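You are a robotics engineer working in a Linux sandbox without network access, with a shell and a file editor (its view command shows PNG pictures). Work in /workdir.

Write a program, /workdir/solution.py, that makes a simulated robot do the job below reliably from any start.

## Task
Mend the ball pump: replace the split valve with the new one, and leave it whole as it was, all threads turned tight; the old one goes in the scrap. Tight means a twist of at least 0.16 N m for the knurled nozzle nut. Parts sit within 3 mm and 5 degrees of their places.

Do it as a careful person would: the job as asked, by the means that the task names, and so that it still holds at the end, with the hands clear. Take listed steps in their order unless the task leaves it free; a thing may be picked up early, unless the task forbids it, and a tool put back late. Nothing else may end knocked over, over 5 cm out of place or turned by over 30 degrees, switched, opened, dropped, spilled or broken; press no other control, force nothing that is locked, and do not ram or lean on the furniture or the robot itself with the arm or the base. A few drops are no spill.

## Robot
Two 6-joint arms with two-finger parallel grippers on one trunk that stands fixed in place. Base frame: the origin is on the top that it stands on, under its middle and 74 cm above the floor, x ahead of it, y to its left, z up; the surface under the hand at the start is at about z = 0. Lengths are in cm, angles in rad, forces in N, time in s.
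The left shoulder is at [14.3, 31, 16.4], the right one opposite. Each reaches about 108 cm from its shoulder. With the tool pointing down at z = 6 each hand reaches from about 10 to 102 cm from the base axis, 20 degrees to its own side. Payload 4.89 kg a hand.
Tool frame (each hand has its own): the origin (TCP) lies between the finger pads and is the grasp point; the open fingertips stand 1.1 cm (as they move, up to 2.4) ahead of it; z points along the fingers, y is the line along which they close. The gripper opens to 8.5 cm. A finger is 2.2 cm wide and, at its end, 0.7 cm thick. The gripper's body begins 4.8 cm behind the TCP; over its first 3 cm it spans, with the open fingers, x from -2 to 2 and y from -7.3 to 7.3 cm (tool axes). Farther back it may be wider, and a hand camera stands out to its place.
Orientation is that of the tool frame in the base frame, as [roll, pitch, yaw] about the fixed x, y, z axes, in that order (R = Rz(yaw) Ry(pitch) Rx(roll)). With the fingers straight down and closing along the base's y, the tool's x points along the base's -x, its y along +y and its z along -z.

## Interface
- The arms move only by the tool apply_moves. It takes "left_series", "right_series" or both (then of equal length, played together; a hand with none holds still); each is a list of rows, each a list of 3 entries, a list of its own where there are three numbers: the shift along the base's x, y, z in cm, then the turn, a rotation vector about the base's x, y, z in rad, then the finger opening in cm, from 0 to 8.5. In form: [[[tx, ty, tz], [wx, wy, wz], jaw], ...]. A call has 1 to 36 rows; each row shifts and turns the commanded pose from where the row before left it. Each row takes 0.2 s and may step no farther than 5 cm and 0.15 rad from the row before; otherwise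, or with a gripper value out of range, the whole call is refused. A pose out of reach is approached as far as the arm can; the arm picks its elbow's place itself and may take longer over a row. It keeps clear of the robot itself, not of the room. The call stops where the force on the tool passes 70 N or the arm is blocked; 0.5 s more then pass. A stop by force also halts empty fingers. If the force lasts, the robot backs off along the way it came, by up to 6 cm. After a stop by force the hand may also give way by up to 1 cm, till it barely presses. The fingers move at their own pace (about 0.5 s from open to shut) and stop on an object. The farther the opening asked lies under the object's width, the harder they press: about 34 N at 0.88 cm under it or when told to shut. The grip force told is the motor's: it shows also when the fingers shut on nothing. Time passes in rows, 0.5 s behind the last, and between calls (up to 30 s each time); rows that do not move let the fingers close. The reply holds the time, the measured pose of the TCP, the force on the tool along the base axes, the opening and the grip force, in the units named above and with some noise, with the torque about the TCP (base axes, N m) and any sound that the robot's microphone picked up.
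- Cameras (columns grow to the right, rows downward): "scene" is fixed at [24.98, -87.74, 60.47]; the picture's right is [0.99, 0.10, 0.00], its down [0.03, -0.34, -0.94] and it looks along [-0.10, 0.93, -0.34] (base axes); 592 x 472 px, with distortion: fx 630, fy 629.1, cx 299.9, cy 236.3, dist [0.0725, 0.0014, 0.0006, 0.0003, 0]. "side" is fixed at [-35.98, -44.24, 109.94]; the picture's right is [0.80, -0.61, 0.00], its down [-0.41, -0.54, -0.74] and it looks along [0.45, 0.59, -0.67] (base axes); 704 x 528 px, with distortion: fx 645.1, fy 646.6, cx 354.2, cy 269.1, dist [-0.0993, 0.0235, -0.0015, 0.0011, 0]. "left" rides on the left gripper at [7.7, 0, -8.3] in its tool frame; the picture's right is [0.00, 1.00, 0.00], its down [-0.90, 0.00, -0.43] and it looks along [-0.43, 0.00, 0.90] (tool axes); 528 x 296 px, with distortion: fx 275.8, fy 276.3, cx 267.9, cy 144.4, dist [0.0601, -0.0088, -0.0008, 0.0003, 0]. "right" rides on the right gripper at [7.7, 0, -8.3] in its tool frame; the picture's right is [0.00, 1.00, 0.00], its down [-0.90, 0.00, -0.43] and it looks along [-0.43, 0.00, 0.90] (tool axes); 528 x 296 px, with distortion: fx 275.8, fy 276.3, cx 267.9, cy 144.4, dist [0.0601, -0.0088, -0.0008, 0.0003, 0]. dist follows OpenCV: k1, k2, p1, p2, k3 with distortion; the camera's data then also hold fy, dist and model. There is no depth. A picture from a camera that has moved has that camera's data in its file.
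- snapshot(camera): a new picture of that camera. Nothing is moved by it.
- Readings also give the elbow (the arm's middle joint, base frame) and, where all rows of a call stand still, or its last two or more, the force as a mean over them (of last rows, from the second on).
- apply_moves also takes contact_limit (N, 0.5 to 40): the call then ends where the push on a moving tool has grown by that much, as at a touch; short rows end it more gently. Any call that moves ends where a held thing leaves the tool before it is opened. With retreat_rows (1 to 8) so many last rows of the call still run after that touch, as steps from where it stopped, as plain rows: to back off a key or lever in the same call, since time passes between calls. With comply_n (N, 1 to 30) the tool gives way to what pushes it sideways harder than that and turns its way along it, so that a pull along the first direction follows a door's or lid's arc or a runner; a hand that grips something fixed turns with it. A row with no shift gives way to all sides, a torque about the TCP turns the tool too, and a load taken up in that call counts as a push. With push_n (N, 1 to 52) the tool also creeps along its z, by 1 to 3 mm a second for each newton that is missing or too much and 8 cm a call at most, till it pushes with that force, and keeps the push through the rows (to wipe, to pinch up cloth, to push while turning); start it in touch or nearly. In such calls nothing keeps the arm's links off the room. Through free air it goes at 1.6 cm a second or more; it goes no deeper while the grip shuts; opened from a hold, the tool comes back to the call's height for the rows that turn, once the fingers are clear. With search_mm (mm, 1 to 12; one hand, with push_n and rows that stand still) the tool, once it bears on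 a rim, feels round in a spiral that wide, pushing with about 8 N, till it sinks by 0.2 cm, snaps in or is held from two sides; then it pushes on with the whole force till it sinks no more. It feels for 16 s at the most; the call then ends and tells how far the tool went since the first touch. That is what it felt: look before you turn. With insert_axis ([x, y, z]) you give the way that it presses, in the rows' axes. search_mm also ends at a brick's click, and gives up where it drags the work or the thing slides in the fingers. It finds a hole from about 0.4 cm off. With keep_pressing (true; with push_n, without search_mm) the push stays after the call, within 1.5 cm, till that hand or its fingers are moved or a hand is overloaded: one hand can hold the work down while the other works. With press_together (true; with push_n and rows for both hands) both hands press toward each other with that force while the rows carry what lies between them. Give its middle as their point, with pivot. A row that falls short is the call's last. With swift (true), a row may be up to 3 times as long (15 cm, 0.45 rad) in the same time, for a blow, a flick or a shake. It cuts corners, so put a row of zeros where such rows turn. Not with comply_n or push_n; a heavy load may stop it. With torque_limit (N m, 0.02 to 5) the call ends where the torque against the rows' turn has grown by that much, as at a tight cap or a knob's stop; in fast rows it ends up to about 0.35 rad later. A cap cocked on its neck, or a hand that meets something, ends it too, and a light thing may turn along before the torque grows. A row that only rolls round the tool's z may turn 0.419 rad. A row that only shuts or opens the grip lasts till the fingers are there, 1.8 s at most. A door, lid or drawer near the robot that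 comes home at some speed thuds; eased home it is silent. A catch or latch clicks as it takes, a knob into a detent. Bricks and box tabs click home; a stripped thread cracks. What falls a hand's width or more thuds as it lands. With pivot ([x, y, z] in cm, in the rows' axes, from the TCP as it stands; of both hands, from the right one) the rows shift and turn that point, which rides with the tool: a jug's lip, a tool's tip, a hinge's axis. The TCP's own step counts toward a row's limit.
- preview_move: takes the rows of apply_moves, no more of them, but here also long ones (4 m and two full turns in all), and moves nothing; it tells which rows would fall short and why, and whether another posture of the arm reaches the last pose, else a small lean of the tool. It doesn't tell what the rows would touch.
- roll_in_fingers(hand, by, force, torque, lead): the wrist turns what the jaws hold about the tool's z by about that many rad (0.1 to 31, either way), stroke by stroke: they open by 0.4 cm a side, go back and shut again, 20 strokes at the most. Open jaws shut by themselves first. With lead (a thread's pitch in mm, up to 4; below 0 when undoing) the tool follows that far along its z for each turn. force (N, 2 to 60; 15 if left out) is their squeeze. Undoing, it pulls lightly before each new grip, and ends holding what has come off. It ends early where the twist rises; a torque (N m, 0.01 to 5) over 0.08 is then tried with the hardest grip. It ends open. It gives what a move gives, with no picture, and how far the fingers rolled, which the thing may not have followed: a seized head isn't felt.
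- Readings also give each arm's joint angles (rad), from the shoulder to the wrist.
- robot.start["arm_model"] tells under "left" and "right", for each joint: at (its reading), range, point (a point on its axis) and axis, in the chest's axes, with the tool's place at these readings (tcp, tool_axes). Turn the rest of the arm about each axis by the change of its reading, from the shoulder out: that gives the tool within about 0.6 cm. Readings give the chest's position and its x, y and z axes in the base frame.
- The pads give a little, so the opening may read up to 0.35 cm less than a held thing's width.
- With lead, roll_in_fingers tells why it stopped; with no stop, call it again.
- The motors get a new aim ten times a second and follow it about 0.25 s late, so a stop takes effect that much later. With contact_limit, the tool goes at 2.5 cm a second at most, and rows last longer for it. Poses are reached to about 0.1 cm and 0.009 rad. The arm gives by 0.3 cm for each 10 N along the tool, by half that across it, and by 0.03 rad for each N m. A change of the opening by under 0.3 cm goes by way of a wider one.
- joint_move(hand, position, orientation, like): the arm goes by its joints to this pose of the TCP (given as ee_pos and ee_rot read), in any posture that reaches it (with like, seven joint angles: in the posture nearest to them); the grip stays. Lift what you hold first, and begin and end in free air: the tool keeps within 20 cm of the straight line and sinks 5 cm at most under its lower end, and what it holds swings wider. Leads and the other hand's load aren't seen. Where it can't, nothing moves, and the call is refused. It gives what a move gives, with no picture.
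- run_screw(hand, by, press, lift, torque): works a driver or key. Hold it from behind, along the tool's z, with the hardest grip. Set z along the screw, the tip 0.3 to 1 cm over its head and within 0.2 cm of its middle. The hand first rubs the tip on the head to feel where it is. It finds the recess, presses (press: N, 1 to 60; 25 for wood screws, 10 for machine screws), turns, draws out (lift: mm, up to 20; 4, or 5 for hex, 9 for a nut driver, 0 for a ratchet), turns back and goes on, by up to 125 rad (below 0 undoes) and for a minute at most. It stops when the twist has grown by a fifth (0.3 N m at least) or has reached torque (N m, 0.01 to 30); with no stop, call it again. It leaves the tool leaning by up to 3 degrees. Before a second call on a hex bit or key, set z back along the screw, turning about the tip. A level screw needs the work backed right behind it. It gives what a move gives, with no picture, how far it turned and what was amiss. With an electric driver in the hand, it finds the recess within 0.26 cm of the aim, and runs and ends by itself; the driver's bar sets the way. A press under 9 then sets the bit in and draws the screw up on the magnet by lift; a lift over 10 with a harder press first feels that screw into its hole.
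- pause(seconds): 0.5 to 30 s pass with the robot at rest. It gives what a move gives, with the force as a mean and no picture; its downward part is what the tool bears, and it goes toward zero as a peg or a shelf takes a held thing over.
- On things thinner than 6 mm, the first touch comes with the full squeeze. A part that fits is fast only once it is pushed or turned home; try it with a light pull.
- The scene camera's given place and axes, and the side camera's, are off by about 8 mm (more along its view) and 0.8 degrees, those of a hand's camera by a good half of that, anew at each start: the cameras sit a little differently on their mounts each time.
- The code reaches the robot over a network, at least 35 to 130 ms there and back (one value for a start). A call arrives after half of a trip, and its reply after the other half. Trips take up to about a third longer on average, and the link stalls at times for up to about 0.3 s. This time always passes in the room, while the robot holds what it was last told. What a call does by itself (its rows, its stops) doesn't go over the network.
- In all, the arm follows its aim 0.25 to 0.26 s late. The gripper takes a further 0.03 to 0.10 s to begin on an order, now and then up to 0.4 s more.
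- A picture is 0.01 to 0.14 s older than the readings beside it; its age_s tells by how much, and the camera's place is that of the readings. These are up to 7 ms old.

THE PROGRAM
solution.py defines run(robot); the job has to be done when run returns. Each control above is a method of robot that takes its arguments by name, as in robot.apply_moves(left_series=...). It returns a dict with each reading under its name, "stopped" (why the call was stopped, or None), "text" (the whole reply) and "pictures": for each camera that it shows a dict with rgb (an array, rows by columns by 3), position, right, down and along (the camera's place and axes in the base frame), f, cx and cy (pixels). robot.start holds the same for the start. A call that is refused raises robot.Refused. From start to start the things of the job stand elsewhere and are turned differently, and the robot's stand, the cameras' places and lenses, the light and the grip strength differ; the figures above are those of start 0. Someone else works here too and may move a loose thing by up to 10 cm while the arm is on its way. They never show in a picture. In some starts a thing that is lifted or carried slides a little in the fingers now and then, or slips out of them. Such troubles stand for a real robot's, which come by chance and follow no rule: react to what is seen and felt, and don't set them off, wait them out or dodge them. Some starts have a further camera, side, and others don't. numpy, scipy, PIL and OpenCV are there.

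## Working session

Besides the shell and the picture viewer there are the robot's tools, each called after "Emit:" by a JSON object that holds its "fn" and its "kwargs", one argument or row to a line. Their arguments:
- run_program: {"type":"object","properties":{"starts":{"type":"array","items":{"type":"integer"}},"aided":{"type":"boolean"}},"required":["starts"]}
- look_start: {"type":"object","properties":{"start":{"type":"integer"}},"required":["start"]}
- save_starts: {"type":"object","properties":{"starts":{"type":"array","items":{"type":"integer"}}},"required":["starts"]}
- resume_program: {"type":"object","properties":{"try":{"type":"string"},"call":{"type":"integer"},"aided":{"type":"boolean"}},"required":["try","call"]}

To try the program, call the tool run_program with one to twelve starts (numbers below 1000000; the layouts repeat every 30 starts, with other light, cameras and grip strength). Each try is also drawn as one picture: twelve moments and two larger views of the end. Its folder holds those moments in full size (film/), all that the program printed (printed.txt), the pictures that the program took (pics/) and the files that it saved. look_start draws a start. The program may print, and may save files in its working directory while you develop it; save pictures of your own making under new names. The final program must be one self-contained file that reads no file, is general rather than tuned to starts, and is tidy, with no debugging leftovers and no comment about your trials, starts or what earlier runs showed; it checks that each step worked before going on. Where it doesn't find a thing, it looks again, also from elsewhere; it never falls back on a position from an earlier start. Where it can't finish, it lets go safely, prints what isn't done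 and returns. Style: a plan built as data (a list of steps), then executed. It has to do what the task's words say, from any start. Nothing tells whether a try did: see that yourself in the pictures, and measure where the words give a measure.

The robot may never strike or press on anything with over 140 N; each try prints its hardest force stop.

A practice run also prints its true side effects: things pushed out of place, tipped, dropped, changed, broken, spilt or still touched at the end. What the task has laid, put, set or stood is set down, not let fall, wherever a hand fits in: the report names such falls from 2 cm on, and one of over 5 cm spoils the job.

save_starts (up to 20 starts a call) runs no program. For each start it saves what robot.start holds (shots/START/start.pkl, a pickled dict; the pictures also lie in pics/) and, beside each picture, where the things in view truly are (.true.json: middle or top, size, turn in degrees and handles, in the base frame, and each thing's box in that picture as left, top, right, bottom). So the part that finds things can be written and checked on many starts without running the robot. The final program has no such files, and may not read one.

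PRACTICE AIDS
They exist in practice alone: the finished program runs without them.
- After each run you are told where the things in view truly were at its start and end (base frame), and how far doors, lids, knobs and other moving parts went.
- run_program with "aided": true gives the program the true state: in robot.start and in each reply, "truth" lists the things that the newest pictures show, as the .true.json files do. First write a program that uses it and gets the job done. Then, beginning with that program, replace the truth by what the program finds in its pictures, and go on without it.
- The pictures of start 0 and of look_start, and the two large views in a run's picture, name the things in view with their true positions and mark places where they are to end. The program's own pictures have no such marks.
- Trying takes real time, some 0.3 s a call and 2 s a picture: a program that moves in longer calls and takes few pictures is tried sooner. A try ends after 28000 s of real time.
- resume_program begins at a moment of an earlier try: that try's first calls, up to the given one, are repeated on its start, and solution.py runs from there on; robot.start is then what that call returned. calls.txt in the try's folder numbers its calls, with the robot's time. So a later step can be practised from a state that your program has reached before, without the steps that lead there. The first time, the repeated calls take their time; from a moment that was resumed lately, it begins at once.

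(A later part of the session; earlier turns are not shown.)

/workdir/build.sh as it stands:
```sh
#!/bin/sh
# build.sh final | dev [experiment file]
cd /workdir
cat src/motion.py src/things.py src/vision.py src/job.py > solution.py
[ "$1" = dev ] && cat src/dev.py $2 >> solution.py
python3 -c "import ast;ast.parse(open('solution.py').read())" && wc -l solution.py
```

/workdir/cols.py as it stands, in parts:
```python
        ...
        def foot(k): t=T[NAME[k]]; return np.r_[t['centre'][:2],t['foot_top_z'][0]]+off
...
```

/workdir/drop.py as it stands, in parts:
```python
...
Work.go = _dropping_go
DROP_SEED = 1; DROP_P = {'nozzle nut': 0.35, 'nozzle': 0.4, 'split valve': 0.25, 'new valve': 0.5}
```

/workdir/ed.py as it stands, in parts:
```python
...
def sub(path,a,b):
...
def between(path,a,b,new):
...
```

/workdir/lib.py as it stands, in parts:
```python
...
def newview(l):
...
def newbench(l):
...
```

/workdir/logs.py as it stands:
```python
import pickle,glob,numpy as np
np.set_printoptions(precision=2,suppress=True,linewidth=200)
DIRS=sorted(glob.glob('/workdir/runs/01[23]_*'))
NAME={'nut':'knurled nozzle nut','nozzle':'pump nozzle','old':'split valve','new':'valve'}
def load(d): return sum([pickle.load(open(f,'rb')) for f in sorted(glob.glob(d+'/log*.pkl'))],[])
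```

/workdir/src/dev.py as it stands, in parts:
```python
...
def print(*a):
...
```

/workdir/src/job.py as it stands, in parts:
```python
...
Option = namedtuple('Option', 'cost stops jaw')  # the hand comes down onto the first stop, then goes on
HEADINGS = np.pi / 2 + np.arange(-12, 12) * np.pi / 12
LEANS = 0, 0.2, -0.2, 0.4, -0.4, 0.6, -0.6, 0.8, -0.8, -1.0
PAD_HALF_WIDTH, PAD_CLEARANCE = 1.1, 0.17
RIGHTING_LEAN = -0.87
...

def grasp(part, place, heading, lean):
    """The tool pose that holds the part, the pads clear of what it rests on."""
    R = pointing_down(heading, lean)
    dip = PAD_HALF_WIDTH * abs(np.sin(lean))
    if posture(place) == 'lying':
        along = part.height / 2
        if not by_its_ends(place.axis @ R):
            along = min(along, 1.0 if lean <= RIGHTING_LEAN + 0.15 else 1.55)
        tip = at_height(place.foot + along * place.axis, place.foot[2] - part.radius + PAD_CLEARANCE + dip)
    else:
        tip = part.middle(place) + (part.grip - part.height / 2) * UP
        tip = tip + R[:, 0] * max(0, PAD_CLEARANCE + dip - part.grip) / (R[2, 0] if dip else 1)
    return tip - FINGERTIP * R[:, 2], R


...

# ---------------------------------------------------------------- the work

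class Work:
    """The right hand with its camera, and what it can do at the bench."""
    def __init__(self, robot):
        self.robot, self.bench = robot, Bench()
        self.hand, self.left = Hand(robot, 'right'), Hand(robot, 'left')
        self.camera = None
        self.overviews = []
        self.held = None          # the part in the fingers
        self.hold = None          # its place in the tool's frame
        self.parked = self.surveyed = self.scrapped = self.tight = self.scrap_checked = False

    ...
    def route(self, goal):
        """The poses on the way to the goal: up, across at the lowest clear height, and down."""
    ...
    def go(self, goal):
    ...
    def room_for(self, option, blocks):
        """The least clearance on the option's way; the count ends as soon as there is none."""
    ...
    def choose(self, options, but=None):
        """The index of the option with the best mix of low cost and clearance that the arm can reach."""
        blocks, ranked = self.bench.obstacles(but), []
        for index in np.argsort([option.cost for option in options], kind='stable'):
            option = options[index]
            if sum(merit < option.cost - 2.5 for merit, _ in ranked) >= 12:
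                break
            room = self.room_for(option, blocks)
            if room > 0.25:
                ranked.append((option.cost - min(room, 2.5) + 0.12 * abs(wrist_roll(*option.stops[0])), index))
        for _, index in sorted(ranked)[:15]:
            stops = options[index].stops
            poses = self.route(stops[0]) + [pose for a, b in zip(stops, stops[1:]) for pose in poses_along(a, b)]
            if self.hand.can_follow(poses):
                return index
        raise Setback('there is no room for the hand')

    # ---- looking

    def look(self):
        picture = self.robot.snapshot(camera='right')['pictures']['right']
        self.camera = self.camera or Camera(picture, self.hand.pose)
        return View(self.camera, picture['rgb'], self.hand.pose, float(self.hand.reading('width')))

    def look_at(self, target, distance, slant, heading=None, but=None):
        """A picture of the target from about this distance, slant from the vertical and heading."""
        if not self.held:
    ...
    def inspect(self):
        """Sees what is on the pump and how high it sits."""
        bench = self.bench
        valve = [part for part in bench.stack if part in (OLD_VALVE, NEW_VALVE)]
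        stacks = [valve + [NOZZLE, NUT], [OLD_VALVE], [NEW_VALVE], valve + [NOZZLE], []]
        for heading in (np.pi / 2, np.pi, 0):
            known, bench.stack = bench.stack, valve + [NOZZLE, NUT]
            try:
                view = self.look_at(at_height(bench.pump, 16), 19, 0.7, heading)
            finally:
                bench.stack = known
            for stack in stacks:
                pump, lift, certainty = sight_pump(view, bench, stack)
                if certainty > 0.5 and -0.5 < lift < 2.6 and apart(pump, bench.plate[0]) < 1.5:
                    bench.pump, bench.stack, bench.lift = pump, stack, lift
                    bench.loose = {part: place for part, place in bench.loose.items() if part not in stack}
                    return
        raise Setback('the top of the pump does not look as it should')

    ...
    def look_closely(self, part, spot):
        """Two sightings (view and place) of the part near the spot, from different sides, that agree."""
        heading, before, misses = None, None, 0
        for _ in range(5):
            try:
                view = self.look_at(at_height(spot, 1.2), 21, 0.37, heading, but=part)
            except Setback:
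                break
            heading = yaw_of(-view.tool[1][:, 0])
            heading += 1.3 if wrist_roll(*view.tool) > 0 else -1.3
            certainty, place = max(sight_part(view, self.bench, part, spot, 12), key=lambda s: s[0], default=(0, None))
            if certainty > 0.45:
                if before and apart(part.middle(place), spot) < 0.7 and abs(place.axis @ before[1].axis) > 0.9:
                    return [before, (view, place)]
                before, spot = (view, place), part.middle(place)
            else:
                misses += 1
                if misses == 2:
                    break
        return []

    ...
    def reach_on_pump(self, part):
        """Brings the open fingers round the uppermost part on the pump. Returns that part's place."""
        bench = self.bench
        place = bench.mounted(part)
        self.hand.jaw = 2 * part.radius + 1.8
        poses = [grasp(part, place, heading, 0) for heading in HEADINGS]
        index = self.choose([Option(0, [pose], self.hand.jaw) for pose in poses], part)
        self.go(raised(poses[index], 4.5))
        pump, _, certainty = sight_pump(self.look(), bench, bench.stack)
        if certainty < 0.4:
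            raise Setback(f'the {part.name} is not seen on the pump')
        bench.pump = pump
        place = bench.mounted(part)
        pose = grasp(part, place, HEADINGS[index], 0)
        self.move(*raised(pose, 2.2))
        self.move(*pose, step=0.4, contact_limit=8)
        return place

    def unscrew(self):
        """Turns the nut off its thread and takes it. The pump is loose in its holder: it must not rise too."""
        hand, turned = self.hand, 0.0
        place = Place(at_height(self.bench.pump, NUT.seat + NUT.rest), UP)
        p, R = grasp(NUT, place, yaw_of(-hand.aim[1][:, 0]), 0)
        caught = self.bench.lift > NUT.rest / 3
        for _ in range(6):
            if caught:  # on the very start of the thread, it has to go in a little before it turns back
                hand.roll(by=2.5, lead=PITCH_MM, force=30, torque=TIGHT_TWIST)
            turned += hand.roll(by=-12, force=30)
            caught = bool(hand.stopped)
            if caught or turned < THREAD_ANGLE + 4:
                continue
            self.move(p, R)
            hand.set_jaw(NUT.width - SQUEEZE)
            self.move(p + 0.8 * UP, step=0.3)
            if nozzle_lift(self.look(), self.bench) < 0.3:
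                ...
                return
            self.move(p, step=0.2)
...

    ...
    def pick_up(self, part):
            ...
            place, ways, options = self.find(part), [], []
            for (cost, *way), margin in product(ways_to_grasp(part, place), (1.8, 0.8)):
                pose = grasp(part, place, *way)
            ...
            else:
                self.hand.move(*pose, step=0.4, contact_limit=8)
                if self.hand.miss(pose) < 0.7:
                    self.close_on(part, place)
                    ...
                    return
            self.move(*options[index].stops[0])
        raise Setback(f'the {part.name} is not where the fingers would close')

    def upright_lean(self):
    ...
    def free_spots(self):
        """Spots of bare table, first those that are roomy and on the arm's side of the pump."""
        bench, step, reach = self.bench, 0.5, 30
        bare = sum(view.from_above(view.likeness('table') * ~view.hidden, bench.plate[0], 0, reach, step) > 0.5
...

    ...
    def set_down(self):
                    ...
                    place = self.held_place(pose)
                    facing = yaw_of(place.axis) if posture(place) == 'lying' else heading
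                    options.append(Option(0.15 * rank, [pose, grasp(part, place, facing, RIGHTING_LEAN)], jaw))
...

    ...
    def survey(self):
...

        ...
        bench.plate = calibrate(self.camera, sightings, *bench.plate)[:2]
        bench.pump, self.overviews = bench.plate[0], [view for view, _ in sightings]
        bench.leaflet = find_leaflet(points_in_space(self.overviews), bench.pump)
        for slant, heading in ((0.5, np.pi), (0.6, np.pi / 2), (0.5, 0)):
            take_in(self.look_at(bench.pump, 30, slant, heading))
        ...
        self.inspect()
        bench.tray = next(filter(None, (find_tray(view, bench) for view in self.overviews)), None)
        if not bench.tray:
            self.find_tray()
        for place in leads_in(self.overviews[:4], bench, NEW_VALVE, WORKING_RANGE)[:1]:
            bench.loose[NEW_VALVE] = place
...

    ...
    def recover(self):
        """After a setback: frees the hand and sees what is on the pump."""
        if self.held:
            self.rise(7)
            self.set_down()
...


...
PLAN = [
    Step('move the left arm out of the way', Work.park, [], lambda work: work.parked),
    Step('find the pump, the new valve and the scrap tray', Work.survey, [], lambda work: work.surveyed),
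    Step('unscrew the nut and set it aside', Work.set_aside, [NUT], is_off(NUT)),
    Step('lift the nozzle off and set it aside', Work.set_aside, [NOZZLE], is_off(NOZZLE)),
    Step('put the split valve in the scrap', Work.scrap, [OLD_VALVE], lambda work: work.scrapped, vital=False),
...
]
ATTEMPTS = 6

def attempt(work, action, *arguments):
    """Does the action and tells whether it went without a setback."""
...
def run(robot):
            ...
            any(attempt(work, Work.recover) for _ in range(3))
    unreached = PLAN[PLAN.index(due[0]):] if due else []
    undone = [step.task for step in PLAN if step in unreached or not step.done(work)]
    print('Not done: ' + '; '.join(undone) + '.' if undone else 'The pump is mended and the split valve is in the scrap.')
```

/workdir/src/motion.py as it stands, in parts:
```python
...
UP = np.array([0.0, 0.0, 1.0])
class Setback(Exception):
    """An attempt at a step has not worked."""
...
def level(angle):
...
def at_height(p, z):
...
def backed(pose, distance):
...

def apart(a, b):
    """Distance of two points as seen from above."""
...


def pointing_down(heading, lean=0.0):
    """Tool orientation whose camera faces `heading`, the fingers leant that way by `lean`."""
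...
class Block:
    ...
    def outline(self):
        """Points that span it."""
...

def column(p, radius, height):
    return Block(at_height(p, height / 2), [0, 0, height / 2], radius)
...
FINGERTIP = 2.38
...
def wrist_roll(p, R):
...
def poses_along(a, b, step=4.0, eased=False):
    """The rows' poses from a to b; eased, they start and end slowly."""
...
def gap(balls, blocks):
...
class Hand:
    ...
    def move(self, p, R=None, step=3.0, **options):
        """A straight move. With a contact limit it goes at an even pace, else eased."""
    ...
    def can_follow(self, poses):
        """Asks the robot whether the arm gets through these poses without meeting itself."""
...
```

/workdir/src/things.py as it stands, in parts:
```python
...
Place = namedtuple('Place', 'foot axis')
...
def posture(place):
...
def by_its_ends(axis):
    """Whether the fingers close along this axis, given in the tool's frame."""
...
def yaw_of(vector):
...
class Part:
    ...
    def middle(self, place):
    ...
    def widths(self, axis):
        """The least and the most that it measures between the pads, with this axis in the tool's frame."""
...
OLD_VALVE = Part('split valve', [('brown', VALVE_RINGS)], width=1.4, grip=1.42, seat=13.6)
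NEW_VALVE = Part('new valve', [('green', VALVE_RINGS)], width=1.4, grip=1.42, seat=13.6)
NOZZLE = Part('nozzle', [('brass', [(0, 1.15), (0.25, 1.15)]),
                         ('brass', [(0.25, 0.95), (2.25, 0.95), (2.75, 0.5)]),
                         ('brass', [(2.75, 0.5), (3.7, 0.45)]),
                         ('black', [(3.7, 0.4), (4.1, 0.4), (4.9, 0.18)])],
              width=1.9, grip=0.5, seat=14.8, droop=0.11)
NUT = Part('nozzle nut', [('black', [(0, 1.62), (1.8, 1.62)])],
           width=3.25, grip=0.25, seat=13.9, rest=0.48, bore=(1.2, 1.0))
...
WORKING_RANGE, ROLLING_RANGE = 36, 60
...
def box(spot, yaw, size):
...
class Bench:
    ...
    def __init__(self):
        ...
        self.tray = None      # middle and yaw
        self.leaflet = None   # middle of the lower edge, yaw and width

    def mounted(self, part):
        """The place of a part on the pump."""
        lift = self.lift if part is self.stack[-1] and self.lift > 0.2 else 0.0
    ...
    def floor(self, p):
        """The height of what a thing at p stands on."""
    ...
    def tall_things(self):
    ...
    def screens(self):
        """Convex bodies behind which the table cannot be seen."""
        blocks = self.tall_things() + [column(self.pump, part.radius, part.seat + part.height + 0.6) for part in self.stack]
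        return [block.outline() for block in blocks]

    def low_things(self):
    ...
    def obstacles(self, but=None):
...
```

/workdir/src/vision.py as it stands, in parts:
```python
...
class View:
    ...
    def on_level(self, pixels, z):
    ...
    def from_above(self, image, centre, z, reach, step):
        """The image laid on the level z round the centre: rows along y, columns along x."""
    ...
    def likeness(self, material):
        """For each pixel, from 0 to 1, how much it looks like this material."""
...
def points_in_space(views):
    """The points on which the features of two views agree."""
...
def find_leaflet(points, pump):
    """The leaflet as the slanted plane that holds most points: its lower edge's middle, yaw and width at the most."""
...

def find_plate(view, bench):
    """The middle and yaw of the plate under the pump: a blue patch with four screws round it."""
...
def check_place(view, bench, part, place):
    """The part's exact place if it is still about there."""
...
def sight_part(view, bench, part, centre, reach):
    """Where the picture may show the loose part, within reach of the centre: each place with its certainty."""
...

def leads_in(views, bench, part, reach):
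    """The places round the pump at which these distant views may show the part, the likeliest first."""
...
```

```bash
cd /workdir && cat ed.py && cp -r src src_v2 && cat > e14.py <<'EOF'
from ed import *
# --- clutter
sub(M, '''def column(p, radius, height):''', '''class Patches:
    """An obstacle of even height that covers the table wherever a map round the centre is not free."""
    STEP, REACH, HEIGHT = 0.5, 60, 8.0

    def __init__(self, centre, free):
        self.centre = centre
        free = cv2.morphologyEx(free.astype(np.uint8), cv2.MORPH_CLOSE, np.ones((3, 3)))
        self.margin = cv2.distanceTransform(free, cv2.DIST_L2, 3) * self.STEP

    def distance(self, points):
        cells = ((points - self.centre)[:, :2] + self.REACH) / self.STEP
        x, y = np.clip(cells.round().astype(int), 0, len(self.margin) - 1).T
        return np.hypot(self.margin[y, x], np.maximum(points[:, 2] - self.HEIGHT, 0))


def column(p, radius, height):''')
sub(T, '''        self.leaflet = None   # middle of the lower edge, yaw and width
''', '''        self.leaflet = None   # middle of the lower edge, yaw and width
        self.covered = None   # all that was not plainly bare table at first sight
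        self.clutter = None   # what stands farther from the pump than the things of the job
''')
sub(T, '''        blocks = self.tall_things()
        if self.plate:
            blocks += [box(''', '''        blocks = self.tall_things() + ([self.clutter] if self.clutter else [])
        if self.plate:
            blocks += [box(''')
sub(V, '''def find_plate(view, bench):''', '''def map_table(views, centre):
    """What covers the table round the centre, and what of that is too far away to belong to the job."""
    bare = sum(view.from_above(view.likeness('table') * ~view.hidden, centre, 0, Patches.REACH, Patches.STEP) > 0.5
               for view in views)
    ticks = np.linspace(-Patches.REACH, Patches.REACH, len(bare))
    near = np.hypot(*np.meshgrid(ticks, ticks)) < WORKING_RANGE
    return Patches(centre, bare >= 2), Patches(centre, (bare >= 1) | near)


def find_plate(view, bench):''')
between(J, '''        bench, step, reach = self.bench, 0.5, 30''', '''        handy = ''', '''        bench = self.bench
        spots = np.array([bench.plate[0] + [x, y, 0] for y, x in product(range(-30, 31, 2), repeat=2)])
        low = np.min([block.distance(spots + UP) for block in bench.obstacles() + [bench.covered]], axis=0)
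        high = np.min([block.distance(spots + 9 * UP) for block in bench.tall_things()], axis=0)
''')
sub(J, '''        bench.pump, self.overviews = bench.plate[0], [view for view, _ in sightings]
        bench.leaflet = find_leaflet(points_in_space(self.overviews), bench.pump)
''', '''        bench.pump, overviews = bench.plate[0], [view for view, _ in sightings]
        bench.leaflet = find_leaflet(points_in_space(overviews), bench.pump)
        bench.covered, bench.clutter = map_table(overviews, bench.pump)
''')
sub(J, 'for view in self.overviews)), None)', 'for view in overviews)), None)')
sub(J, 'leads_in(self.overviews[:4]', 'leads_in(overviews[:4]')
sub(J, '''        self.overviews = []
''', '''        self.chosen = None        # where the hand was last to go
        self.shunned = []         # such poses that have led to nothing
''')
# --- shun what has failed
between(J, '''        blocks, ranked = self.bench.obstacles(but), []''', '''        raise Setback('there is no room for the hand')''', '''        blocks, ranked = self.bench.obstacles(but), []
        costs = [option.cost + 5 * sum(alike(option.stops[-1], pose) for pose in self.shunned) for option in options]
        for index in np.argsort(costs, kind='stable'):
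            if sum(merit < costs[index] - 2.5 for merit, _ in ranked) >= 12:
                break
            room = self.room_for(options[index], blocks)
            if room > 0.25:
                ranked.append((costs[index] - min(room, 2.5) + 0.12 * abs(wrist_roll(*options[index].stops[0])), index))
        for _, index in sorted(ranked)[:15]:
            stops = options[index].stops
            poses = self.route(stops[0]) + [pose for a, b in zip(stops, stops[1:]) for pose in poses_along(a, b)]
            if self.hand.can_follow(poses):
                self.chosen = stops[-1]
                return index
''')
sub(J, '''    # ---- looking
''', '''    def shun_last_choice(self):
        if self.chosen:
            self.shunned.append(self.chosen)
            self.chosen = None

    # ---- looking
''')
sub(J, '''        """After a setback: frees the hand and sees what is on the pump."""
''', '''        """After a setback: frees the hand and sees what is on the pump."""
        self.shun_last_choice()
''')
sub(M, '''def apart(a, b):''', '''def alike(a, b):
    """Whether two poses are much the same."""
    return np.abs(a[0] - b[0]).max() < 2.5 and np.abs(a[1] - b[1]).max() < 0.3


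def apart(a, b):''')
# --- more grasps
between(J, '''def grasp(part, place, heading, lean):''', '''

# ---------------------------------------------------------------- the work''', '''def grasp(part, place, heading, lean=0.0, shift=0.0, rise=0.0):
    """The tool pose that holds the part, the pads clear of what it rests on.

    The pads are shifted sideways by `shift`. On a lying part the heading counts from the part's axis,
    and the fingertips may stay higher by `rise`."""
    lying = posture(place) == 'lying'
    heading += yaw_of(place.axis) if lying else 0
    R = pointing_down(heading, lean)
    dip = PAD_HALF_WIDTH * abs(np.sin(lean))
    if lying:
        along = part.height / 2
        if not by_its_ends(place.axis @ R):
            along = min(along, 1.0 if lean <= RIGHTING_LEAN + 0.15 else 1.55)
        tip = at_height(place.foot + along * place.axis, place.foot[2] - part.radius + PAD_CLEARANCE + max(dip, rise))
    else:
        tip = part.middle(place) + (part.grip - part.height / 2) * UP
        tip = tip + R[:, 0] * max(0, PAD_CLEARANCE + dip - part.grip) / (R[2, 0] if dip else 1)
    return tip + shift * level(heading) - FINGERTIP * R[:, 2], R


def ways_to_grasp(part, place):
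    """The grasps with their costs and the jaw's extra width. Those from which the part can be stood up cost least."""
    if posture(place) == 'lying':
        righting, rises = [0.0], (0, part.radius - 0.55)
        headings = [(4, side + skew, abs(skew)) for side in (0, np.pi) for skew in (0, 0.25, -0.25, 0.5, -0.5)]
        headings += [(6, np.pi / 2, 0), (6, -np.pi / 2, 0)]
    else:
        righting, rises = HEADINGS if posture(place) == 'inverted' else [], [0]
        headings = [(4 * (posture(place) == 'inverted'), heading, 0) for heading in HEADINGS]
    ways = [(cost + 3 * abs(lean) + 12 * skew + 6 * abs(shift) + 3 * bool(rise), 2.4 * skew, (heading, lean, shift, rise))
            for (cost, heading, skew), lean, shift, rise in product(headings, LEANS, (0, 0.6, -0.6), rises)]
    if part is not OLD_VALVE:
        ways += [(0, 0, (heading, RIGHTING_LEAN + more)) for heading in righting for more in (0, 0.08)]
    return ways
''')
sub(J, 'LEANS = 0, 0.2, -0.2, 0.4, -0.4, 0.6, -0.6, 0.8, -0.8, -1.0', 'LEANS = 0, 0.1, -0.1, 0.2, -0.2, 0.3, -0.3, 0.4, -0.4, 0.6, -0.6, 0.8, -0.8, -1.0')
between(J, '''            for (cost, *way), margin in product(''', '''            else:
                self.hand.move(*pose''', '''            for cost, extra, way in ways_to_grasp(part, place):
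                pose = grasp(part, place, *way)
                for margin in (1.8, 0.8):
                    jaw = part.widths(place.axis @ pose[1])[1] + extra + margin
                    ways.append(way)
                    options.append(Option(cost + 1.8 - margin, [backed(pose, 8), pose], jaw))
            index = self.choose(options, part)
            self.hand.jaw = options[index].jaw
            self.go(options[index].stops[0])
            for distance in (3.2, 1.6):
                place = check_place(self.look(), self.bench, part, place)
                if not place:
                    break
                self.bench.loose[part] = place
                pose = grasp(part, place, *ways[index])
                self.move(*backed(pose, distance))
''')
sub(J, '''            self.move(*options[index].stops[0])
        raise Setback(f'the {part.name} is not where''', '''            self.move(*options[index].stops[0])
            self.shun_last_choice()
        raise Setback(f'the {part.name} is not where''')
sub(J, "facing = yaw_of(place.axis) if posture(place) == 'lying' else heading", "facing = 0.0 if posture(place) == 'lying' else heading")
sub(J, "grasp(part, place, heading, 0) for heading", "grasp(part, place, heading) for heading")
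sub(J, "grasp(part, place, HEADINGS[index], 0)", "grasp(part, place, HEADINGS[index])")
sub(J, "grasp(NUT, place, yaw_of(-hand.aim[1][:, 0]), 0)", "grasp(NUT, place, yaw_of(-hand.aim[1][:, 0]))")
sub(J, 'ATTEMPTS = 6', 'ATTEMPTS = 12')
EOF
python3 e14.py && ./build.sh dev && cat > t21.py <<'EOF'
import sys
from lib import *
rng=np.random.default_rng(0)
res=Counter()
def touching(part,place,fl,blocks):
    pts=part.outline(place); pts=pts[pts[:,2]>fl+0.3]
    return gap(np.column_stack([pts,0*pts[:,0]]),blocks)<0
for s in (1,7,5,3,6,11,9,15):
    L=load(f'runs/022_start{s}'); w=Work.__new__(Work); w.bench=b=newbench(L[12]); b.stack=[]; w.held=None
    for l in L[:5]: l['mount']=L[10]['mount']
    b.covered,b.clutter=map_table([newview(l) for l in L[:5]],b.pump); blocks=b.obstacles()
    n=0
    while n<24:
        part=[NEW_VALVE,NOZZLE,NUT][n%3]
        p=at_height(b.pump[:2]+rng.normal(0,12,2),0); yaw=rng.uniform(0,6.28); fl=b.floor(p)
        if p[0]<-6 or p[1]>49 or (b.leaflet and (p-b.leaflet[0])@level(b.leaflet[1])>0) or touching(part,part.lying(p,yaw,fl),fl,blocks): continue
        for k in range(100):   # roll till it touches
            q=p+0.1*level(yaw+np.pi/2)
            if touching(part,part.lying(q,yaw,fl),fl,blocks): break
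            p=q
        else: continue
        if b.floor(p)!=fl or p[0]<-6 or p[1]>49: continue
        n+=1; place=part.lying(p,yaw,fl); t=time.time(); r='-'
        for cost,extra,way in sorted(ways_to_grasp(part,place),key=lambda q:q[0]):
            pose=grasp(part,place,*way); jaw=part.widths(place.axis@pose[1])[1]+0.8+extra
            if w.room_for(Option(0,[backed(pose,8),pose],jaw),blocks)>0.25:
                r='plain' if extra==0 and not any(way[2:]) else 'fine'; break
        res[r]+=1
        d=[k.distance(p+UP*(fl+0.7)+np.zeros((1,3)))[0] for k in blocks]
        if r=='-': print(s,part.name,p[:2],'%.1f'%yaw,'floor',fl,'near',np.argsort(d)[:2],np.sort(d)[:2],'%.1fs'%(time.time()-t))
print(res)
EOF
python3 t21.py
```

```text
T,V,J,M,D='src/things.py','src/vision.py','src/job.py','src/motion.py','src/dev.py'
def sub(path,a,b):
    s=open(path).read(); assert s.count(a)==1,(path,s.count(a),a); open(path,'w').write(s.replace(a,b))
def between(path,a,b,new):
    s=open(path).read(); i=s.index(a); j=s.index(b,i); open(path,'w').write(s[:i]+new+s[j:])
1702 solution.py
1 new valve [11.53 23.68] 4.2 floor 0.0 near [ 8 12] [1.12 1.88] 1.9s
1 new valve [ 9.31 27.76] 1.2 floor 0.0 near [12  8] [1.24 3.54] 1.9s
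7 new valve [24.89 44.87] 5.7 floor 0.4 near [11 12] [1.14 2.14] 1.8s
6 new valve [-2.22 38.47] 6.1 floor 0.0 near [0 7] [1.35 9.38] 2.1s
6 nozzle nut [16.2  40.89] 1.5 floor 0.4 near [11 13] [1.1  1.68] 1.8s
11 new valve [22.51 15.81] 1.0 floor 0.0 near [8 9] [1.23 3.32] 1.8s
11 new valve [-2.3  12.75] 5.6 floor 0.0 near [12 10] [0.61 0.66] 2.1s
9 new valve [18.41 38.75] 1.5 floor 0.4 near [11 13] [1.32 1.84] 1.6s
9 nozzle nut [12.08 34.87] 0.5 floor 0.0 near [ 0 13] [1.77 5.09] 1.8s
9 nozzle [13.66 36.43] 0.5 floor 0.0 near [ 0 13] [1.88 2.93] 1.8s
9 new valve [18.21 32.14] 5.9 floor 0.0 near [13 10] [1.27 4.43] 1.8s
9 new valve [18.11 37.88] 1.6 floor 0.4 near [13 11] [1.13 1.91] 1.7s
15 new valve [14.09 37.9 ] 1.6 floor 0.4 near [13  0] [0.81 1.47] 1.8s
15 new valve [12.24 28.65] 4.8 floor 0.0 near [13 10] [0.69 0.72] 2.1s
Counter({'plain': 127, 'fine': 51, '-': 14})
```

```bash
cd /workdir && sed -i "s/'split valve': 0.25/'split valve': 0.05/" drop.py && ./build.sh dev drop.py && rm -f runs/01[4-9]_*/log1.pkl
```

```text
1716 solution.py
```

Emit:
{"fn": "run_program", "kwargs": {
  "starts": [1,7,18,19,20,21,22,23,24,25,26,27],
  "aided": true
}}

```text
start 1: the program ran to its end; ended at 773 s after 347 calls; force stops 0; side effects: none; picture: runs/023_start1/film.png
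truly, at the start (base frame, cm): valve middle [15.8, 5.0, 1.2], turned 38.0 degrees; pump nozzle middle [17.0, 20.0, 17.3], turned -90.0 degrees; knurled nozzle nut middle [17.0, 20.0, 14.8], turned -90.0 degrees; scrap top [4.3, 24.9, 0.4], turned 111.0 degrees; leaflet middle [45.4, 19.5, 13.3], turned -93.0 degrees; insulating tape middle [53.0, -12.0, 1.0], turned -90.0 degrees
truly, at the end (base frame, cm): valve middle [17.0, 19.9, 14.8], turned -35.0 degrees; pump nozzle middle [17.0, 20.0, 17.3], turned 138.0 degrees; knurled nozzle nut middle [17.0, 20.0, 14.8], turned -119.0 degrees; split valve middle [4.2, 24.9, 1.6], turned -90.0 degrees; scrap top [4.3, 24.9, 0.4], turned 111.0 degrees; leaflet middle [45.4, 19.5, 13.3], turned -93.0 degrees; insulating tape middle [53.0, -12.0, 1.0], turned -90.0 degrees
Setback: the new valve has slipped out of the fingers.
Setback: the new valve has slipped out of the fingers.
Setback: the nozzle has slipped out of the fingers.
The pump is mended and the split valve is in the scrap.

start 7: the program ran to its end; ended at 788 s after 323 calls; force stops 0; side effects: none; picture: runs/023_start7/film.png
truly, at the start (base frame, cm): valve middle [15.6, 7.1, 1.2], turned -164.0 degrees; pump nozzle middle [17.0, 20.0, 17.3], turned -90.0 degrees; knurled nozzle nut middle [17.0, 20.0, 14.8], turned -90.0 degrees; scrap top [22.1, 40.8, 0.4], turned -101.0 degrees; leaflet middle [41.2, 19.4, 13.3], turned -92.0 degrees; insulating tape middle [53.0, -12.0, 1.0], turned -90.0 degrees
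truly, at the end (base frame, cm): valve middle [17.0, 20.0, 14.8], turned -145.0 degrees; pump nozzle middle [17.0, 20.0, 17.3], turned -106.0 degrees; knurled nozzle nut middle [17.0, 20.0, 14.8], turned -157.0 degrees; split valve middle [22.2, 40.9, 1.6], turned -119.0 degrees; scrap top [22.1, 40.8, 0.4], turned -101.0 degrees; leaflet middle [41.2, 19.4, 13.3], turned -92.0 degrees; insulating tape middle [53.0, -12.0, 1.0], turned -90.0 degrees
Setback: the nozzle has slipped out of the fingers.
Setback: the nozzle nut has slipped out of the fingers.
The pump is mended and the split valve is in the scrap.

start 18: the program ran to its end; ended at 670 s after 260 calls; force stops 0; side effects: none; picture: runs/023_start18/film.png
truly, at the start (base frame, cm): valve middle [4.9, 9.3, 1.2], turned 131.0 degrees; pump nozzle middle [17.0, 20.0, 17.3], turned -90.0 degrees; knurled nozzle nut middle [17.0, 20.0, 14.8], turned -90.0 degrees; scrap top [19.3, 38.6, 0.4], turned -89.0 degrees; wiring chart middle [51.4, -45.0, 13.3], turned -90.0 degrees; insulating tape middle [53.0, -12.0, 1.0], turned -90.0 degrees
truly, at the end (base frame, cm): valve middle [17.0, 20.0, 14.8], turned 165.0 degrees; pump nozzle middle [17.0, 20.0, 17.3], turned -119.0 degrees; knurled nozzle nut middle [17.0, 20.0, 14.8], turned 160.0 degrees; split valve middle [19.0, 39.1, 1.6], turned -45.0 degrees; scrap top [19.3, 38.6, 0.4], turned -89.0 degrees; leaflet middle [43.6, 16.7, 13.3], turned -70.0 degrees; insulating tape middle [53.0, -12.0, 1.0], turned -90.0 degrees
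Setback: the nozzle nut has slipped out of the fingers.
Setback: the new valve has slipped out of the fingers.
The pump is mended and the split valve is in the scrap.

start 19: the program ran to its end; ended at 755 s after 314 calls; force stops 0; side effects: none; picture: runs/023_start19/film.png
truly, at the start (base frame, cm): valve middle [17.2, 29.5, 1.2], turned 77.0 degrees; pump nozzle middle [17.0, 20.0, 17.3], turned -90.0 degrees; knurled nozzle nut middle [17.0, 20.0, 14.8], turned -90.0 degrees; scrap top [2.2, 21.9, 0.4], turned 76.0 degrees; leaflet middle [49.3, 14.5, 13.3], turned -88.0 degrees; pump body middle [17.0, 20.0, 7.9], turned -90.0 degrees
truly, at the end (base frame, cm): valve middle [17.0, 20.0, 14.8], turned -31.0 degrees; pump nozzle middle [17.0, 20.0, 17.3], turned 26.0 degrees; knurled nozzle nut middle [17.0, 20.0, 14.8], turned -175.0 degrees; split valve middle [-0.9, 22.9, 1.6], turned -76.0 degrees; scrap top [-0.8, 22.9, 0.4], turned 70.0 degrees; leaflet middle [49.3, 14.5, 13.3], turned -88.0 degrees; insulating tape middle [53.0, -12.0, 1.0], turned -90.0 degrees
Setback: the nozzle has slipped out of the fingers.
Setback: the new valve has slipped out of the fingers.
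The pump is mended and the split valve is in the scrap.

start 20: the program ran to its end; ended at 1095 s after 532 calls; force stops 0; side effects: pump valve on the floor; picture: runs/023_start20/film.png
truly, at the start (base frame, cm): valve middle [3.5, 24.7, 1.2], turned -157.0 degrees; pump nozzle middle [17.0, 20.0, 17.3], turned -90.0 degrees; knurled nozzle nut middle [17.0, 20.0, 14.8], turned -90.0 degrees; scrap top [27.2, 35.3, 0.4], turned -83.0 degrees; ream of paper middle [-5.0, 84.8, 38.3], turned 2.0 degrees; leaflet middle [46.7, 26.6, 13.3], turned -95.0 degrees; insulating tape middle [53.0, -12.0, 1.0], turned -90.0 degrees
truly, at the end (base frame, cm): valve middle [20.4, 21.6, -72.8], turned -108.0 degrees; pump nozzle middle [19.0, -3.9, 2.5], turned -120.0 degrees; knurled nozzle nut middle [19.0, 6.0, 0.9], turned -169.0 degrees; split valve middle [27.2, 35.4, 1.6], turned -104.0 degrees; scrap top [27.2, 35.3, 0.4], turned -83.0 degrees; pump body middle [17.0, 20.0, 7.9], turned -90.0 degrees; scrap tray middle [27.2, 35.3, 1.4], turned -83.0 degrees; leaflet middle [46.7, 26.6, 13.3], turned -95.0 degrees; ream of paper middle [-5.0, 84.8, 38.3], turned 2.0 degrees
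Setback: the new valve has slipped out of the fingers.
Setback: the new valve is nowhere to be seen.
Setback: the new valve is nowhere to be seen.
Setback: the new valve is nowhere to be seen.
Setback: the new valve is nowhere to be seen.
Setback: the new valve is nowhere to be seen.
Setback: the new valve is nowhere to be seen.
Setback: the new valve is nowhere to be seen.
Setback: the new valve is nowhere to be seen.
Setback: the new valve is nowhere to be seen.
Setback: the new valve is nowhere to be seen.
Setback: the new valve is nowhere to be seen.
Not done: put the new valve in; put the nozzle back; put the nut back; turn the nut tight; see that the split valve is still in the scrap; take the hand away.

start 21: the program ran to its end; ended at 745 s after 329 calls; force stops 0; side effects: none; picture: runs/023_start21/film.png
truly, at the start (base frame, cm): valve middle [11.2, 8.8, 1.2], turned -138.0 degrees; pump nozzle middle [17.0, 20.0, 17.3], turned -90.0 degrees; knurled nozzle nut middle [17.0, 20.0, 14.8], turned -90.0 degrees; scrap top [25.7, 37.2, 0.4], turned -76.0 degrees; ream of paper middle [-5.0, 84.8, 38.3], turned 2.0 degrees; leaflet middle [44.4, 22.8, 13.3], turned -86.0 degrees; insulating tape middle [53.0, -12.0, 1.0], turned -90.0 degrees
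truly, at the end (base frame, cm): valve middle [17.0, 20.0, 14.8], turned -144.0 degrees; pump nozzle middle [17.0, 20.0, 17.3], turned -161.0 degrees; knurled nozzle nut middle [17.0, 20.0, 14.8], turned -172.0 degrees; split valve middle [25.8, 37.3, 1.6], turned -101.0 degrees; scrap top [25.7, 37.2, 0.4], turned -76.0 degrees; ream of paper middle [-5.0, 84.8, 38.3], turned 2.0 degrees; leaflet middle [44.4, 22.8, 13.3], turned -86.0 degrees; insulating tape middle [53.0, -12.0, 1.0], turned -90.0 degrees
Setback: the nozzle has slipped out of the fingers.
Setback: the new valve has slipped out of the fingers.
The pump is mended and the split valve is in the scrap.

start 22: the program ran to its end; ended at 750 s after 321 calls; force stops 0; side effects: none; picture: runs/023_start22/film.png
truly, at the start (base frame, cm): valve middle [28.9, 29.9, 1.2], turned 162.0 degrees; pump nozzle middle [17.0, 20.0, 17.3], turned -90.0 degrees; knurled nozzle nut middle [17.0, 20.0, 14.8], turned -90.0 degrees; leaflet middle [46.4, 24.0, 13.3], turned -95.0 degrees; insulating tape middle [53.0, -12.0, 1.0], turned -90.0 degrees; pump body middle [17.0, 20.0, 7.9], turned -90.0 degrees
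truly, at the end (base frame, cm): valve middle [17.0, 20.0, 14.8], turned -34.0 degrees; pump nozzle middle [17.0, 20.0, 17.3], turned -109.0 degrees; knurled nozzle nut middle [17.0, 20.0, 14.8], turned 144.0 degrees; split valve middle [22.1, 38.9, 1.6], turned -120.0 degrees; scrap top [22.1, 38.9, 0.4], turned -93.0 degrees; leaflet middle [46.4, 24.0, 13.3], turned -95.0 degrees; insulating tape middle [53.0, -12.0, 1.0], turned -90.0 degrees
Setback: the nozzle nut has slipped out of the fingers.
Setback: the new valve has slipped out of the fingers.
The pump is mended and the split valve is in the scrap.

start 23: the program ran to its end; ended at 2287 s after 936 calls; force stops 0; side effects: none; picture: runs/023_start23/film.png
truly, at the start (base frame, cm): valve middle [22.7, 25.0, 1.2], turned 161.0 degrees; pump nozzle middle [17.0, 20.0, 17.3], turned -90.0 degrees; knurled nozzle nut middle [17.0, 20.0, 14.8], turned -90.0 degrees; scrap top [17.9, 37.5, 0.4], turned -96.0 degrees; ream of paper middle [-5.0, 84.8, 38.3], turned 2.0 degrees; wiring chart middle [51.4, -45.0, 13.3], turned -90.0 degrees; insulating tape middle [53.0, -12.0, 1.0], turned -90.0 degrees
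truly, at the end (base frame, cm): valve middle [16.9, 20.0, 14.8], turned 146.0 degrees; pump nozzle middle [18.3, 5.5, 4.3], turned -108.0 degrees; knurled nozzle nut middle [17.8, 5.6, 0.9], turned -171.0 degrees; split valve middle [18.9, 37.6, 1.6], turned 1.0 degrees; scrap top [17.9, 37.5, 0.4], turned -96.0 degrees; pump body middle [17.0, 20.0, 7.9], turned -90.0 degrees; leaflet middle [40.4, 24.3, 13.3], turned -84.0 degrees; scrap tray middle [17.9, 37.5, 1.4], turned -96.0 degrees; ream of paper middle [-5.0, 84.8, 38.3], turned 2.0 degrees
Setback: the nozzle nut has slipped out of the fingers.
Setback: the nozzle has slipped out of the fingers.
Setback: the nozzle is nowhere to be seen.
Setback: the nozzle is nowhere to be seen.
Setback: the nozzle is nowhere to be seen.
Setback: the nozzle is nowhere to be seen.
Setback: the nozzle is nowhere to be seen.
Setback: the nozzle is nowhere to be seen.
Setback: the nozzle is nowhere to be seen.
Setback: the nozzle is nowhere to be seen.
Setback: the nozzle is nowhere to be seen.
Setback: the nozzle is nowhere to be seen.
Setback: the nozzle is nowhere to be seen.
Not done: put the nozzle back; put the nut back; turn the nut tight; see that the split valve is still in the scrap; take the hand away.

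start 24: the program ran to its end; ended at 751 s after 308 calls; force stops 0; side effects: none; picture: runs/023_start24/film.png
truly, at the start (base frame, cm): valve middle [7.8, 7.1, 1.2], turned -62.0 degrees; pump nozzle middle [17.0, 20.0, 17.3], turned -90.0 degrees; knurled nozzle nut middle [17.0, 20.0, 14.8], turned -90.0 degrees; scrap top [19.7, 37.6, 0.4], turned -94.0 degrees; wiring chart middle [51.4, -45.0, 13.3], turned -90.0 degrees; insulating tape middle [53.0, -12.0, 1.0], turned -90.0 degrees; leaflet middle [45.1, 21.0, 13.3], turned -109.0 degrees
truly, at the end (base frame, cm): pump nozzle middle [17.0, 20.0, 17.3], turned -101.0 degrees; knurled nozzle nut middle [17.0, 20.0, 14.8], turned -178.0 degrees; split valve middle [19.3, 37.9, 1.6], turned -31.0 degrees; scrap top [19.7, 37.7, 0.4], turned -94.0 degrees; leaflet middle [45.1, 21.0, 13.3], turned -109.0 degrees; insulating tape middle [53.0, -12.0, 1.0], turned -90.0 degrees
Setback: the new valve has slipped out of the fingers.
Setback: the nozzle has slipped out of the fingers.
Setback: the nozzle has slipped out of the fingers.
The pump is mended and the split valve is in the scrap.

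start 25: the program ran to its end; ended at 689 s after 284 calls; force stops 0; side effects: none; picture: runs/023_start25/film.png
truly, at the start (base frame, cm): valve middle [9.8, 30.2, 1.2], turned -32.0 degrees; pump nozzle middle [17.0, 20.0, 17.3], turned -90.0 degrees; knurled nozzle nut middle [17.0, 20.0, 14.8], turned -90.0 degrees; scrap top [23.1, 39.8, 0.4], turned -124.0 degrees; leaflet middle [43.2, 22.0, 13.3], turned -93.0 degrees; pump body middle [17.0, 20.0, 7.9], turned -90.0 degrees; insulating tape middle [53.0, -12.0, 1.0], turned -90.0 degrees
truly, at the end (base frame, cm): valve middle [17.0, 20.0, 14.8], turned 22.0 degrees; pump nozzle middle [17.1, 20.0, 17.3], turned -120.0 degrees; knurled nozzle nut middle [17.0, 20.0, 14.8], turned 178.0 degrees; split valve middle [23.0, 39.9, 1.6], turned -159.0 degrees; scrap top [23.1, 39.8, 0.4], turned -124.0 degrees; leaflet middle [43.2, 22.0, 13.3], turned -93.0 degrees; insulating tape middle [53.0, -12.0, 1.0], turned -90.0 degrees
Setback: the split valve has slipped out of the fingers.
Setback: the nozzle has slipped out of the fingers.
The pump is mended and the split valve is in the scrap.

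start 26: the program ran to its end; ended at 600 s after 218 calls; force stops 0; side effects: none; picture: runs/023_start26/film.png
truly, at the start (base frame, cm): valve middle [11.7, 5.2, 1.2], turned 85.0 degrees; pump nozzle middle [17.0, 20.0, 17.3], turned -90.0 degrees; knurled nozzle nut middle [17.0, 20.0, 14.8], turned -90.0 degrees; scrap top [20.2, 40.1, 0.4], turned -109.0 degrees; wiring chart middle [51.4, -45.0, 13.3], turned -90.0 degrees; insulating tape middle [53.0, -12.0, 1.0], turned -90.0 degrees; scrap tray middle [20.2, 40.1, 1.4], turned -109.0 degrees
truly, at the end (base frame, cm): valve middle [17.0, 20.0, 14.8], turned 173.0 degrees; pump nozzle middle [17.0, 20.0, 17.3], turned -118.0 degrees; knurled nozzle nut middle [17.0, 20.0, 14.8], turned -141.0 degrees; split valve middle [21.2, 39.8, 1.6], turned -29.0 degrees; scrap top [20.2, 40.1, 0.4], turned -109.0 degrees; leaflet middle [37.9, 15.6, 13.3], turned -89.0 degrees; insulating tape middle [53.0, -12.0, 1.0], turned -90.0 degrees
Setback: the nozzle has slipped out of the fingers.
The pump is mended and the split valve is in the scrap.

start 27: the program ran to its end; ended at 640 s after 241 calls; force stops 0; side effects: none; picture: runs/023_start27/film.png
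truly, at the start (base frame, cm): valve middle [9.2, 23.1, 1.2], turned -116.0 degrees; pump nozzle middle [17.0, 20.0, 17.3], turned -90.0 degrees; knurled nozzle nut middle [17.0, 20.0, 14.8], turned -90.0 degrees; leaflet middle [44.8, 13.8, 13.3], turned -91.0 degrees; insulating tape middle [53.0, -12.0, 1.0], turned -90.0 degrees; scrap tray middle [25.3, 35.1, 1.4], turned -115.0 degrees
truly, at the end (base frame, cm): valve middle [17.0, 20.0, 14.8], turned -61.0 degrees; pump nozzle middle [17.0, 20.0, 17.3], turned -120.0 degrees; knurled nozzle nut middle [17.0, 20.0, 14.8], turned -166.0 degrees; split valve middle [25.3, 35.1, 1.6], turned -77.0 degrees; scrap top [25.3, 35.1, 0.4], turned -115.0 degrees; leaflet middle [44.8, 13.8, 13.3], turned -91.0 degrees; insulating tape middle [53.0, -12.0, 1.0], turned -90.0 degrees
Setback: the new valve has slipped out of the fingers.
The pump is mended and the split valve is in the scrap.
```

```bash
cd /workdir && python3 t18.py | grep -E "023|Counter"; grep -H DROP runs/023_start{20,23,25}/out.txt; grep -E "find_tray|STEP" runs/023_start19/out.txt | cut -c1-150 | head -14; awk '/slipped/{f=1} f{print; n++} n>12{exit}' runs/023_start25/out.txt | grep PIC | cut -c1-200; awk '/DROP nozzle \[/{f=1} f{print; n++} n>26{exit}' runs/023_start23/out.txt | grep -v "sight_pump\|choose" | cut -c1-230
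```

```text
Counter({'nozzle nut': 163, 'nozzle': 161, 'new valve': 142, 'split valve': 70})
('023_start1', 'new valve', 3.0, '0.03 0.   3.84', '0.00', '1.41')
('023_start24', 'nozzle', 3.6, '-0.1   2.45  1.76', '1.68', '4.95')
runs/023_start20/out.txt: 317.0 DROP new valve [14.87 20.55 21.48]
runs/023_start23/out.txt: 201.2 DROP nozzle nut [19.01  6.01 18.19]
runs/023_start23/out.txt: 398.2 DROP nozzle [18.36  3.93 21.74]
runs/023_start25/out.txt: 277.8 DROP split valve [22.98 39.69 15.77]
runs/023_start25/out.txt: 449.6 DROP nozzle [18.98 -3.98 21.92]
   0.0 STEP move the left arm out of the way
   6.1 STEP find the pump, the new valve and the scrap tray
  70.4   find_tray  -> [[ 2.25 21.94  0.  ], 1.34] (0.0s)
  80.9 STEP unscrew the nut and set it aside
 225.5 STEP lift the nozzle off and set it aside
 248.5 STEP lift the nozzle off and set it aside
 270.8 STEP put the split valve in the scrap
 276.3   find_tray  [] -> [[-0.89 22.87  0.  ], 1.21] (0.0s)
 290.3   find_tray  [#] -> [[-0.83 22.91  0.  ], 1.21] (0.0s)
 311.6 STEP put the new valve in
 349.1 STEP put the new valve in
 484.2 STEP put the nozzle back
 577.6 STEP put the nut back
 626.5 STEP turn the nut tight
 290.6     PIC 20 look_at<inspect [17.64 18.   25.18] | split valve [22.8, 39.9, 1.6] t0 | new valve [9.8, 30.2, 1.2] t0 | nozzle [19.0, -3.9, 2.5] t0 | nozzle nut [19.0, 6.1, 0.9] t0
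 398.2 DROP nozzle [18.36  3.93 21.74]
 403.4 >>> Setback: the nozzle has slipped out of the fingers.
 403.4 recover
 403.4   let_go
 406.9   inspect
 410.6     PIC 36 look_at<inspect [17.66 18.4  25.06] | split valve [18.9, 37.6, 1.6] t0 | nozzle [18.3, 5.5, 4.3] t0 | nozzle nut [17.8, 5.6, 0.9] t0
 410.6 STEP put the nozzle back
 410.6   pick_up nozzle
 410.6     find nozzle
 417.5       PIC 37 look_at<sweep [11.52  9.48 28.63] | split valve [18.9, 37.6, 1.6] t0 | nozzle [18.3, 5.5, 4.3] t0 | nozzle nut [17.8, 5.6, 0.9] t0
 417.5         sight_part  nozzle [16.96 19.98  0.  ] 36 -> [[0.71, Place([19.02  5.29  0.  ] [0. 0. 1.])]] (1.8s)
 417.5       leads_in  nozzle 36 -> [Place([19.02  5.29  0.  ] [0. 0. 1.])] (1.8s)
 426.2       PIC 38 look_at<look_closely [20.06  5.63 11.93] | nozzle [18.3, 5.5, 4.3] t0 | nozzle nut [17.8, 5.6, 0.9] t0
 426.2       sight_part  nozzle [19.02  5.29  2.45] 12 -> [[0.88, Place([18.61  6.37  0.  ] [0. 0. 1.])]] (1.5s)
 431.6       PIC 39 look_at<look_closely [19.41  5.86 12.06] | nozzle [18.3, 5.5, 4.3] t0 | nozzle nut [17.8, 5.6, 0.9] t0
 431.6       sight_part  nozzle [18.61  6.37  2.45] 12 -> [[0.82, Place([19.14  5.44  0.  ] [0. 0. 1.])]] (1.7s)
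 436.9       PIC 40 look_at<look_closely [19.94  5.81 12.12] | nozzle [18.3, 5.5, 4.3] t0 | nozzle nut [17.8, 5.6, 0.9] t0
 436.9       sight_part  nozzle [19.14  5.44  2.45] 12 -> [[0.88, Place([18.6   6.32  0.  ] [0. 0. 1.])]] (1.6s)
```

```bash
cd /workdir && cat > e15.py <<'EOF'
from ed import *
sub(V, '''def leads_in(views, bench, part, reach):''', '''def agreed_place(part, first, second):
    """The place on which two sightings agree, if any. The part may have come to rest on top of something."""
    middles = [part.middle(place) for _, place in (first, second)]
    slopes = [(view.eye - middle) / (view.eye - middle)[2] for (view, _), middle in zip((first, second), middles)]
    miss, spread, place = middles[0] - middles[1], slopes[1] - slopes[0], second[1]
    higher = miss @ spread / (spread @ spread + 0.003)
    if abs(place.axis @ first[1].axis) < 0.9:
        return None
    if 1.2 < higher < 4 and np.linalg.norm(miss - higher * spread) < 0.3:
        return Place(place.foot + higher * slopes[1], place.axis)
    return place if apart(*middles) < 0.7 else None


def leads_in(views, bench, part, reach):''')
sub(J, '''                if before and apart(part.middle(place), spot) < 0.7 and abs(place.axis @ before[1].axis) > 0.9:
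                    return [before, (view, place)]
''', '''                agreed = before and agreed_place(part, before, (view, place))
                if agreed:
                    return [before, (view, agreed)]
''')
sub(J, '''    unreached = PLAN[PLAN.index(due[0]):] if due else []
    undone = [step.task for step in PLAN if step in unreached or not step.done(work)]
''', '''    unreached = PLAN[PLAN.index(due[0]):-1] if due else []
    if due and not work.held:
        attempt(work, Work.withdraw)
    undone = [step.task for step in PLAN if step in unreached or not step.done(work)]
''')
EOF
python3 e15.py && cat > t22.py <<'EOF'
from lib import *
import glob,sys
TN={'split valve':OLD_VALVE,'valve':NEW_VALVE,'pump nozzle':NOZZLE,'knurled nozzle nut':NUT}
for d in sorted(glob.glob('runs/023_*')):
    L=load(d)[:60]; out=[]
    for i in range(len(L)-1):
        if not all('look_closely' in L[k]['tag'] for k in (i,i+1)) or not L[i]['truth']: continue
        v0,v1=newview(L[i]),newview(L[i+1]); b=newbench(L[i]); aim=v1.on_level(v1.camera.centre+[0,-27.6],1.2)[0]
        T=[t for t in L[i+1]['truth'] if t['name'] in TN and apart(t['centre'],aim)<2.5 and t['centre'][2]<8]
        if not T: continue
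        t=min(T,key=lambda t:apart(t['centre'],aim)); part=TN[t['name']]
        S=[max(sight_part(v,b,part,np.array(t['centre']),5),key=lambda s:s[0],default=(0,None)) for v in (v0,v1)]
        if min(s[0] for s in S)<0.45: continue
        p=agreed_place(part,(v0,S[0][1]),(v1,S[1][1]))
        e=part.middle(p)-t['centre'] if p else None
        out.append('%s'%('None' if p is None else '%.2f'%np.linalg.norm(e)+('^' if p is not S[1][1] else '')))
    print(d,*out,flush=True)
EOF
timeout 560 python3 t22.py
```

```text
runs/023_start1 0.15 0.10 0.13 0.14 0.15 0.11 0.15 0.17 0.10
runs/023_start18 0.14 0.08 0.07 0.14 0.09 0.07 0.07 0.07 0.04
runs/023_start19 0.08 0.05 0.03 0.08 0.03 0.10 0.05 0.06 0.11
runs/023_start20 0.05 0.04 0.06
runs/023_start21 0.14 0.07 0.06 0.13 0.02 0.03 0.06 0.12 0.09 0.08
runs/023_start22 0.06 0.14 0.06 0.08 0.13 0.12 0.13 0.01 0.08
runs/023_start23 0.02 0.07 0.06 0.04 0.10 0.09^ 0.09^ 0.08^ 0.08^ 0.06^ 0.06^ 0.08^ 0.09^ 0.06^ 0.05^ 0.11^
runs/023_start24 0.14 0.06 0.10 0.13 0.18 0.05 0.08 0.13
runs/023_start25 0.03 0.03 0.08 0.04 0.03 0.06 0.09 0.06
runs/023_start26 0.11 0.05 0.01 0.07 0.06 0.00 0.01
runs/023_start27 0.11 0.14 0.08 0.02 0.10 0.07 0.11
runs/023_start7 0.18 0.12 0.11 0.18 0.11 0.17 0.21 0.14 0.15
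```

```bash
cd /workdir && ./build.sh dev && awk '$2>400 && $2<412' runs/023_start23/calls.txt
```

```text
1718 solution.py
158 402.0 s apply_moves
159 403.4 s apply_moves
160 404.8 s apply_moves
161 406.9 s apply_moves
162 407.1 s preview_move
163 409.6 s apply_moves
164 410.6 s apply_moves
165 410.8 s snapshot
```

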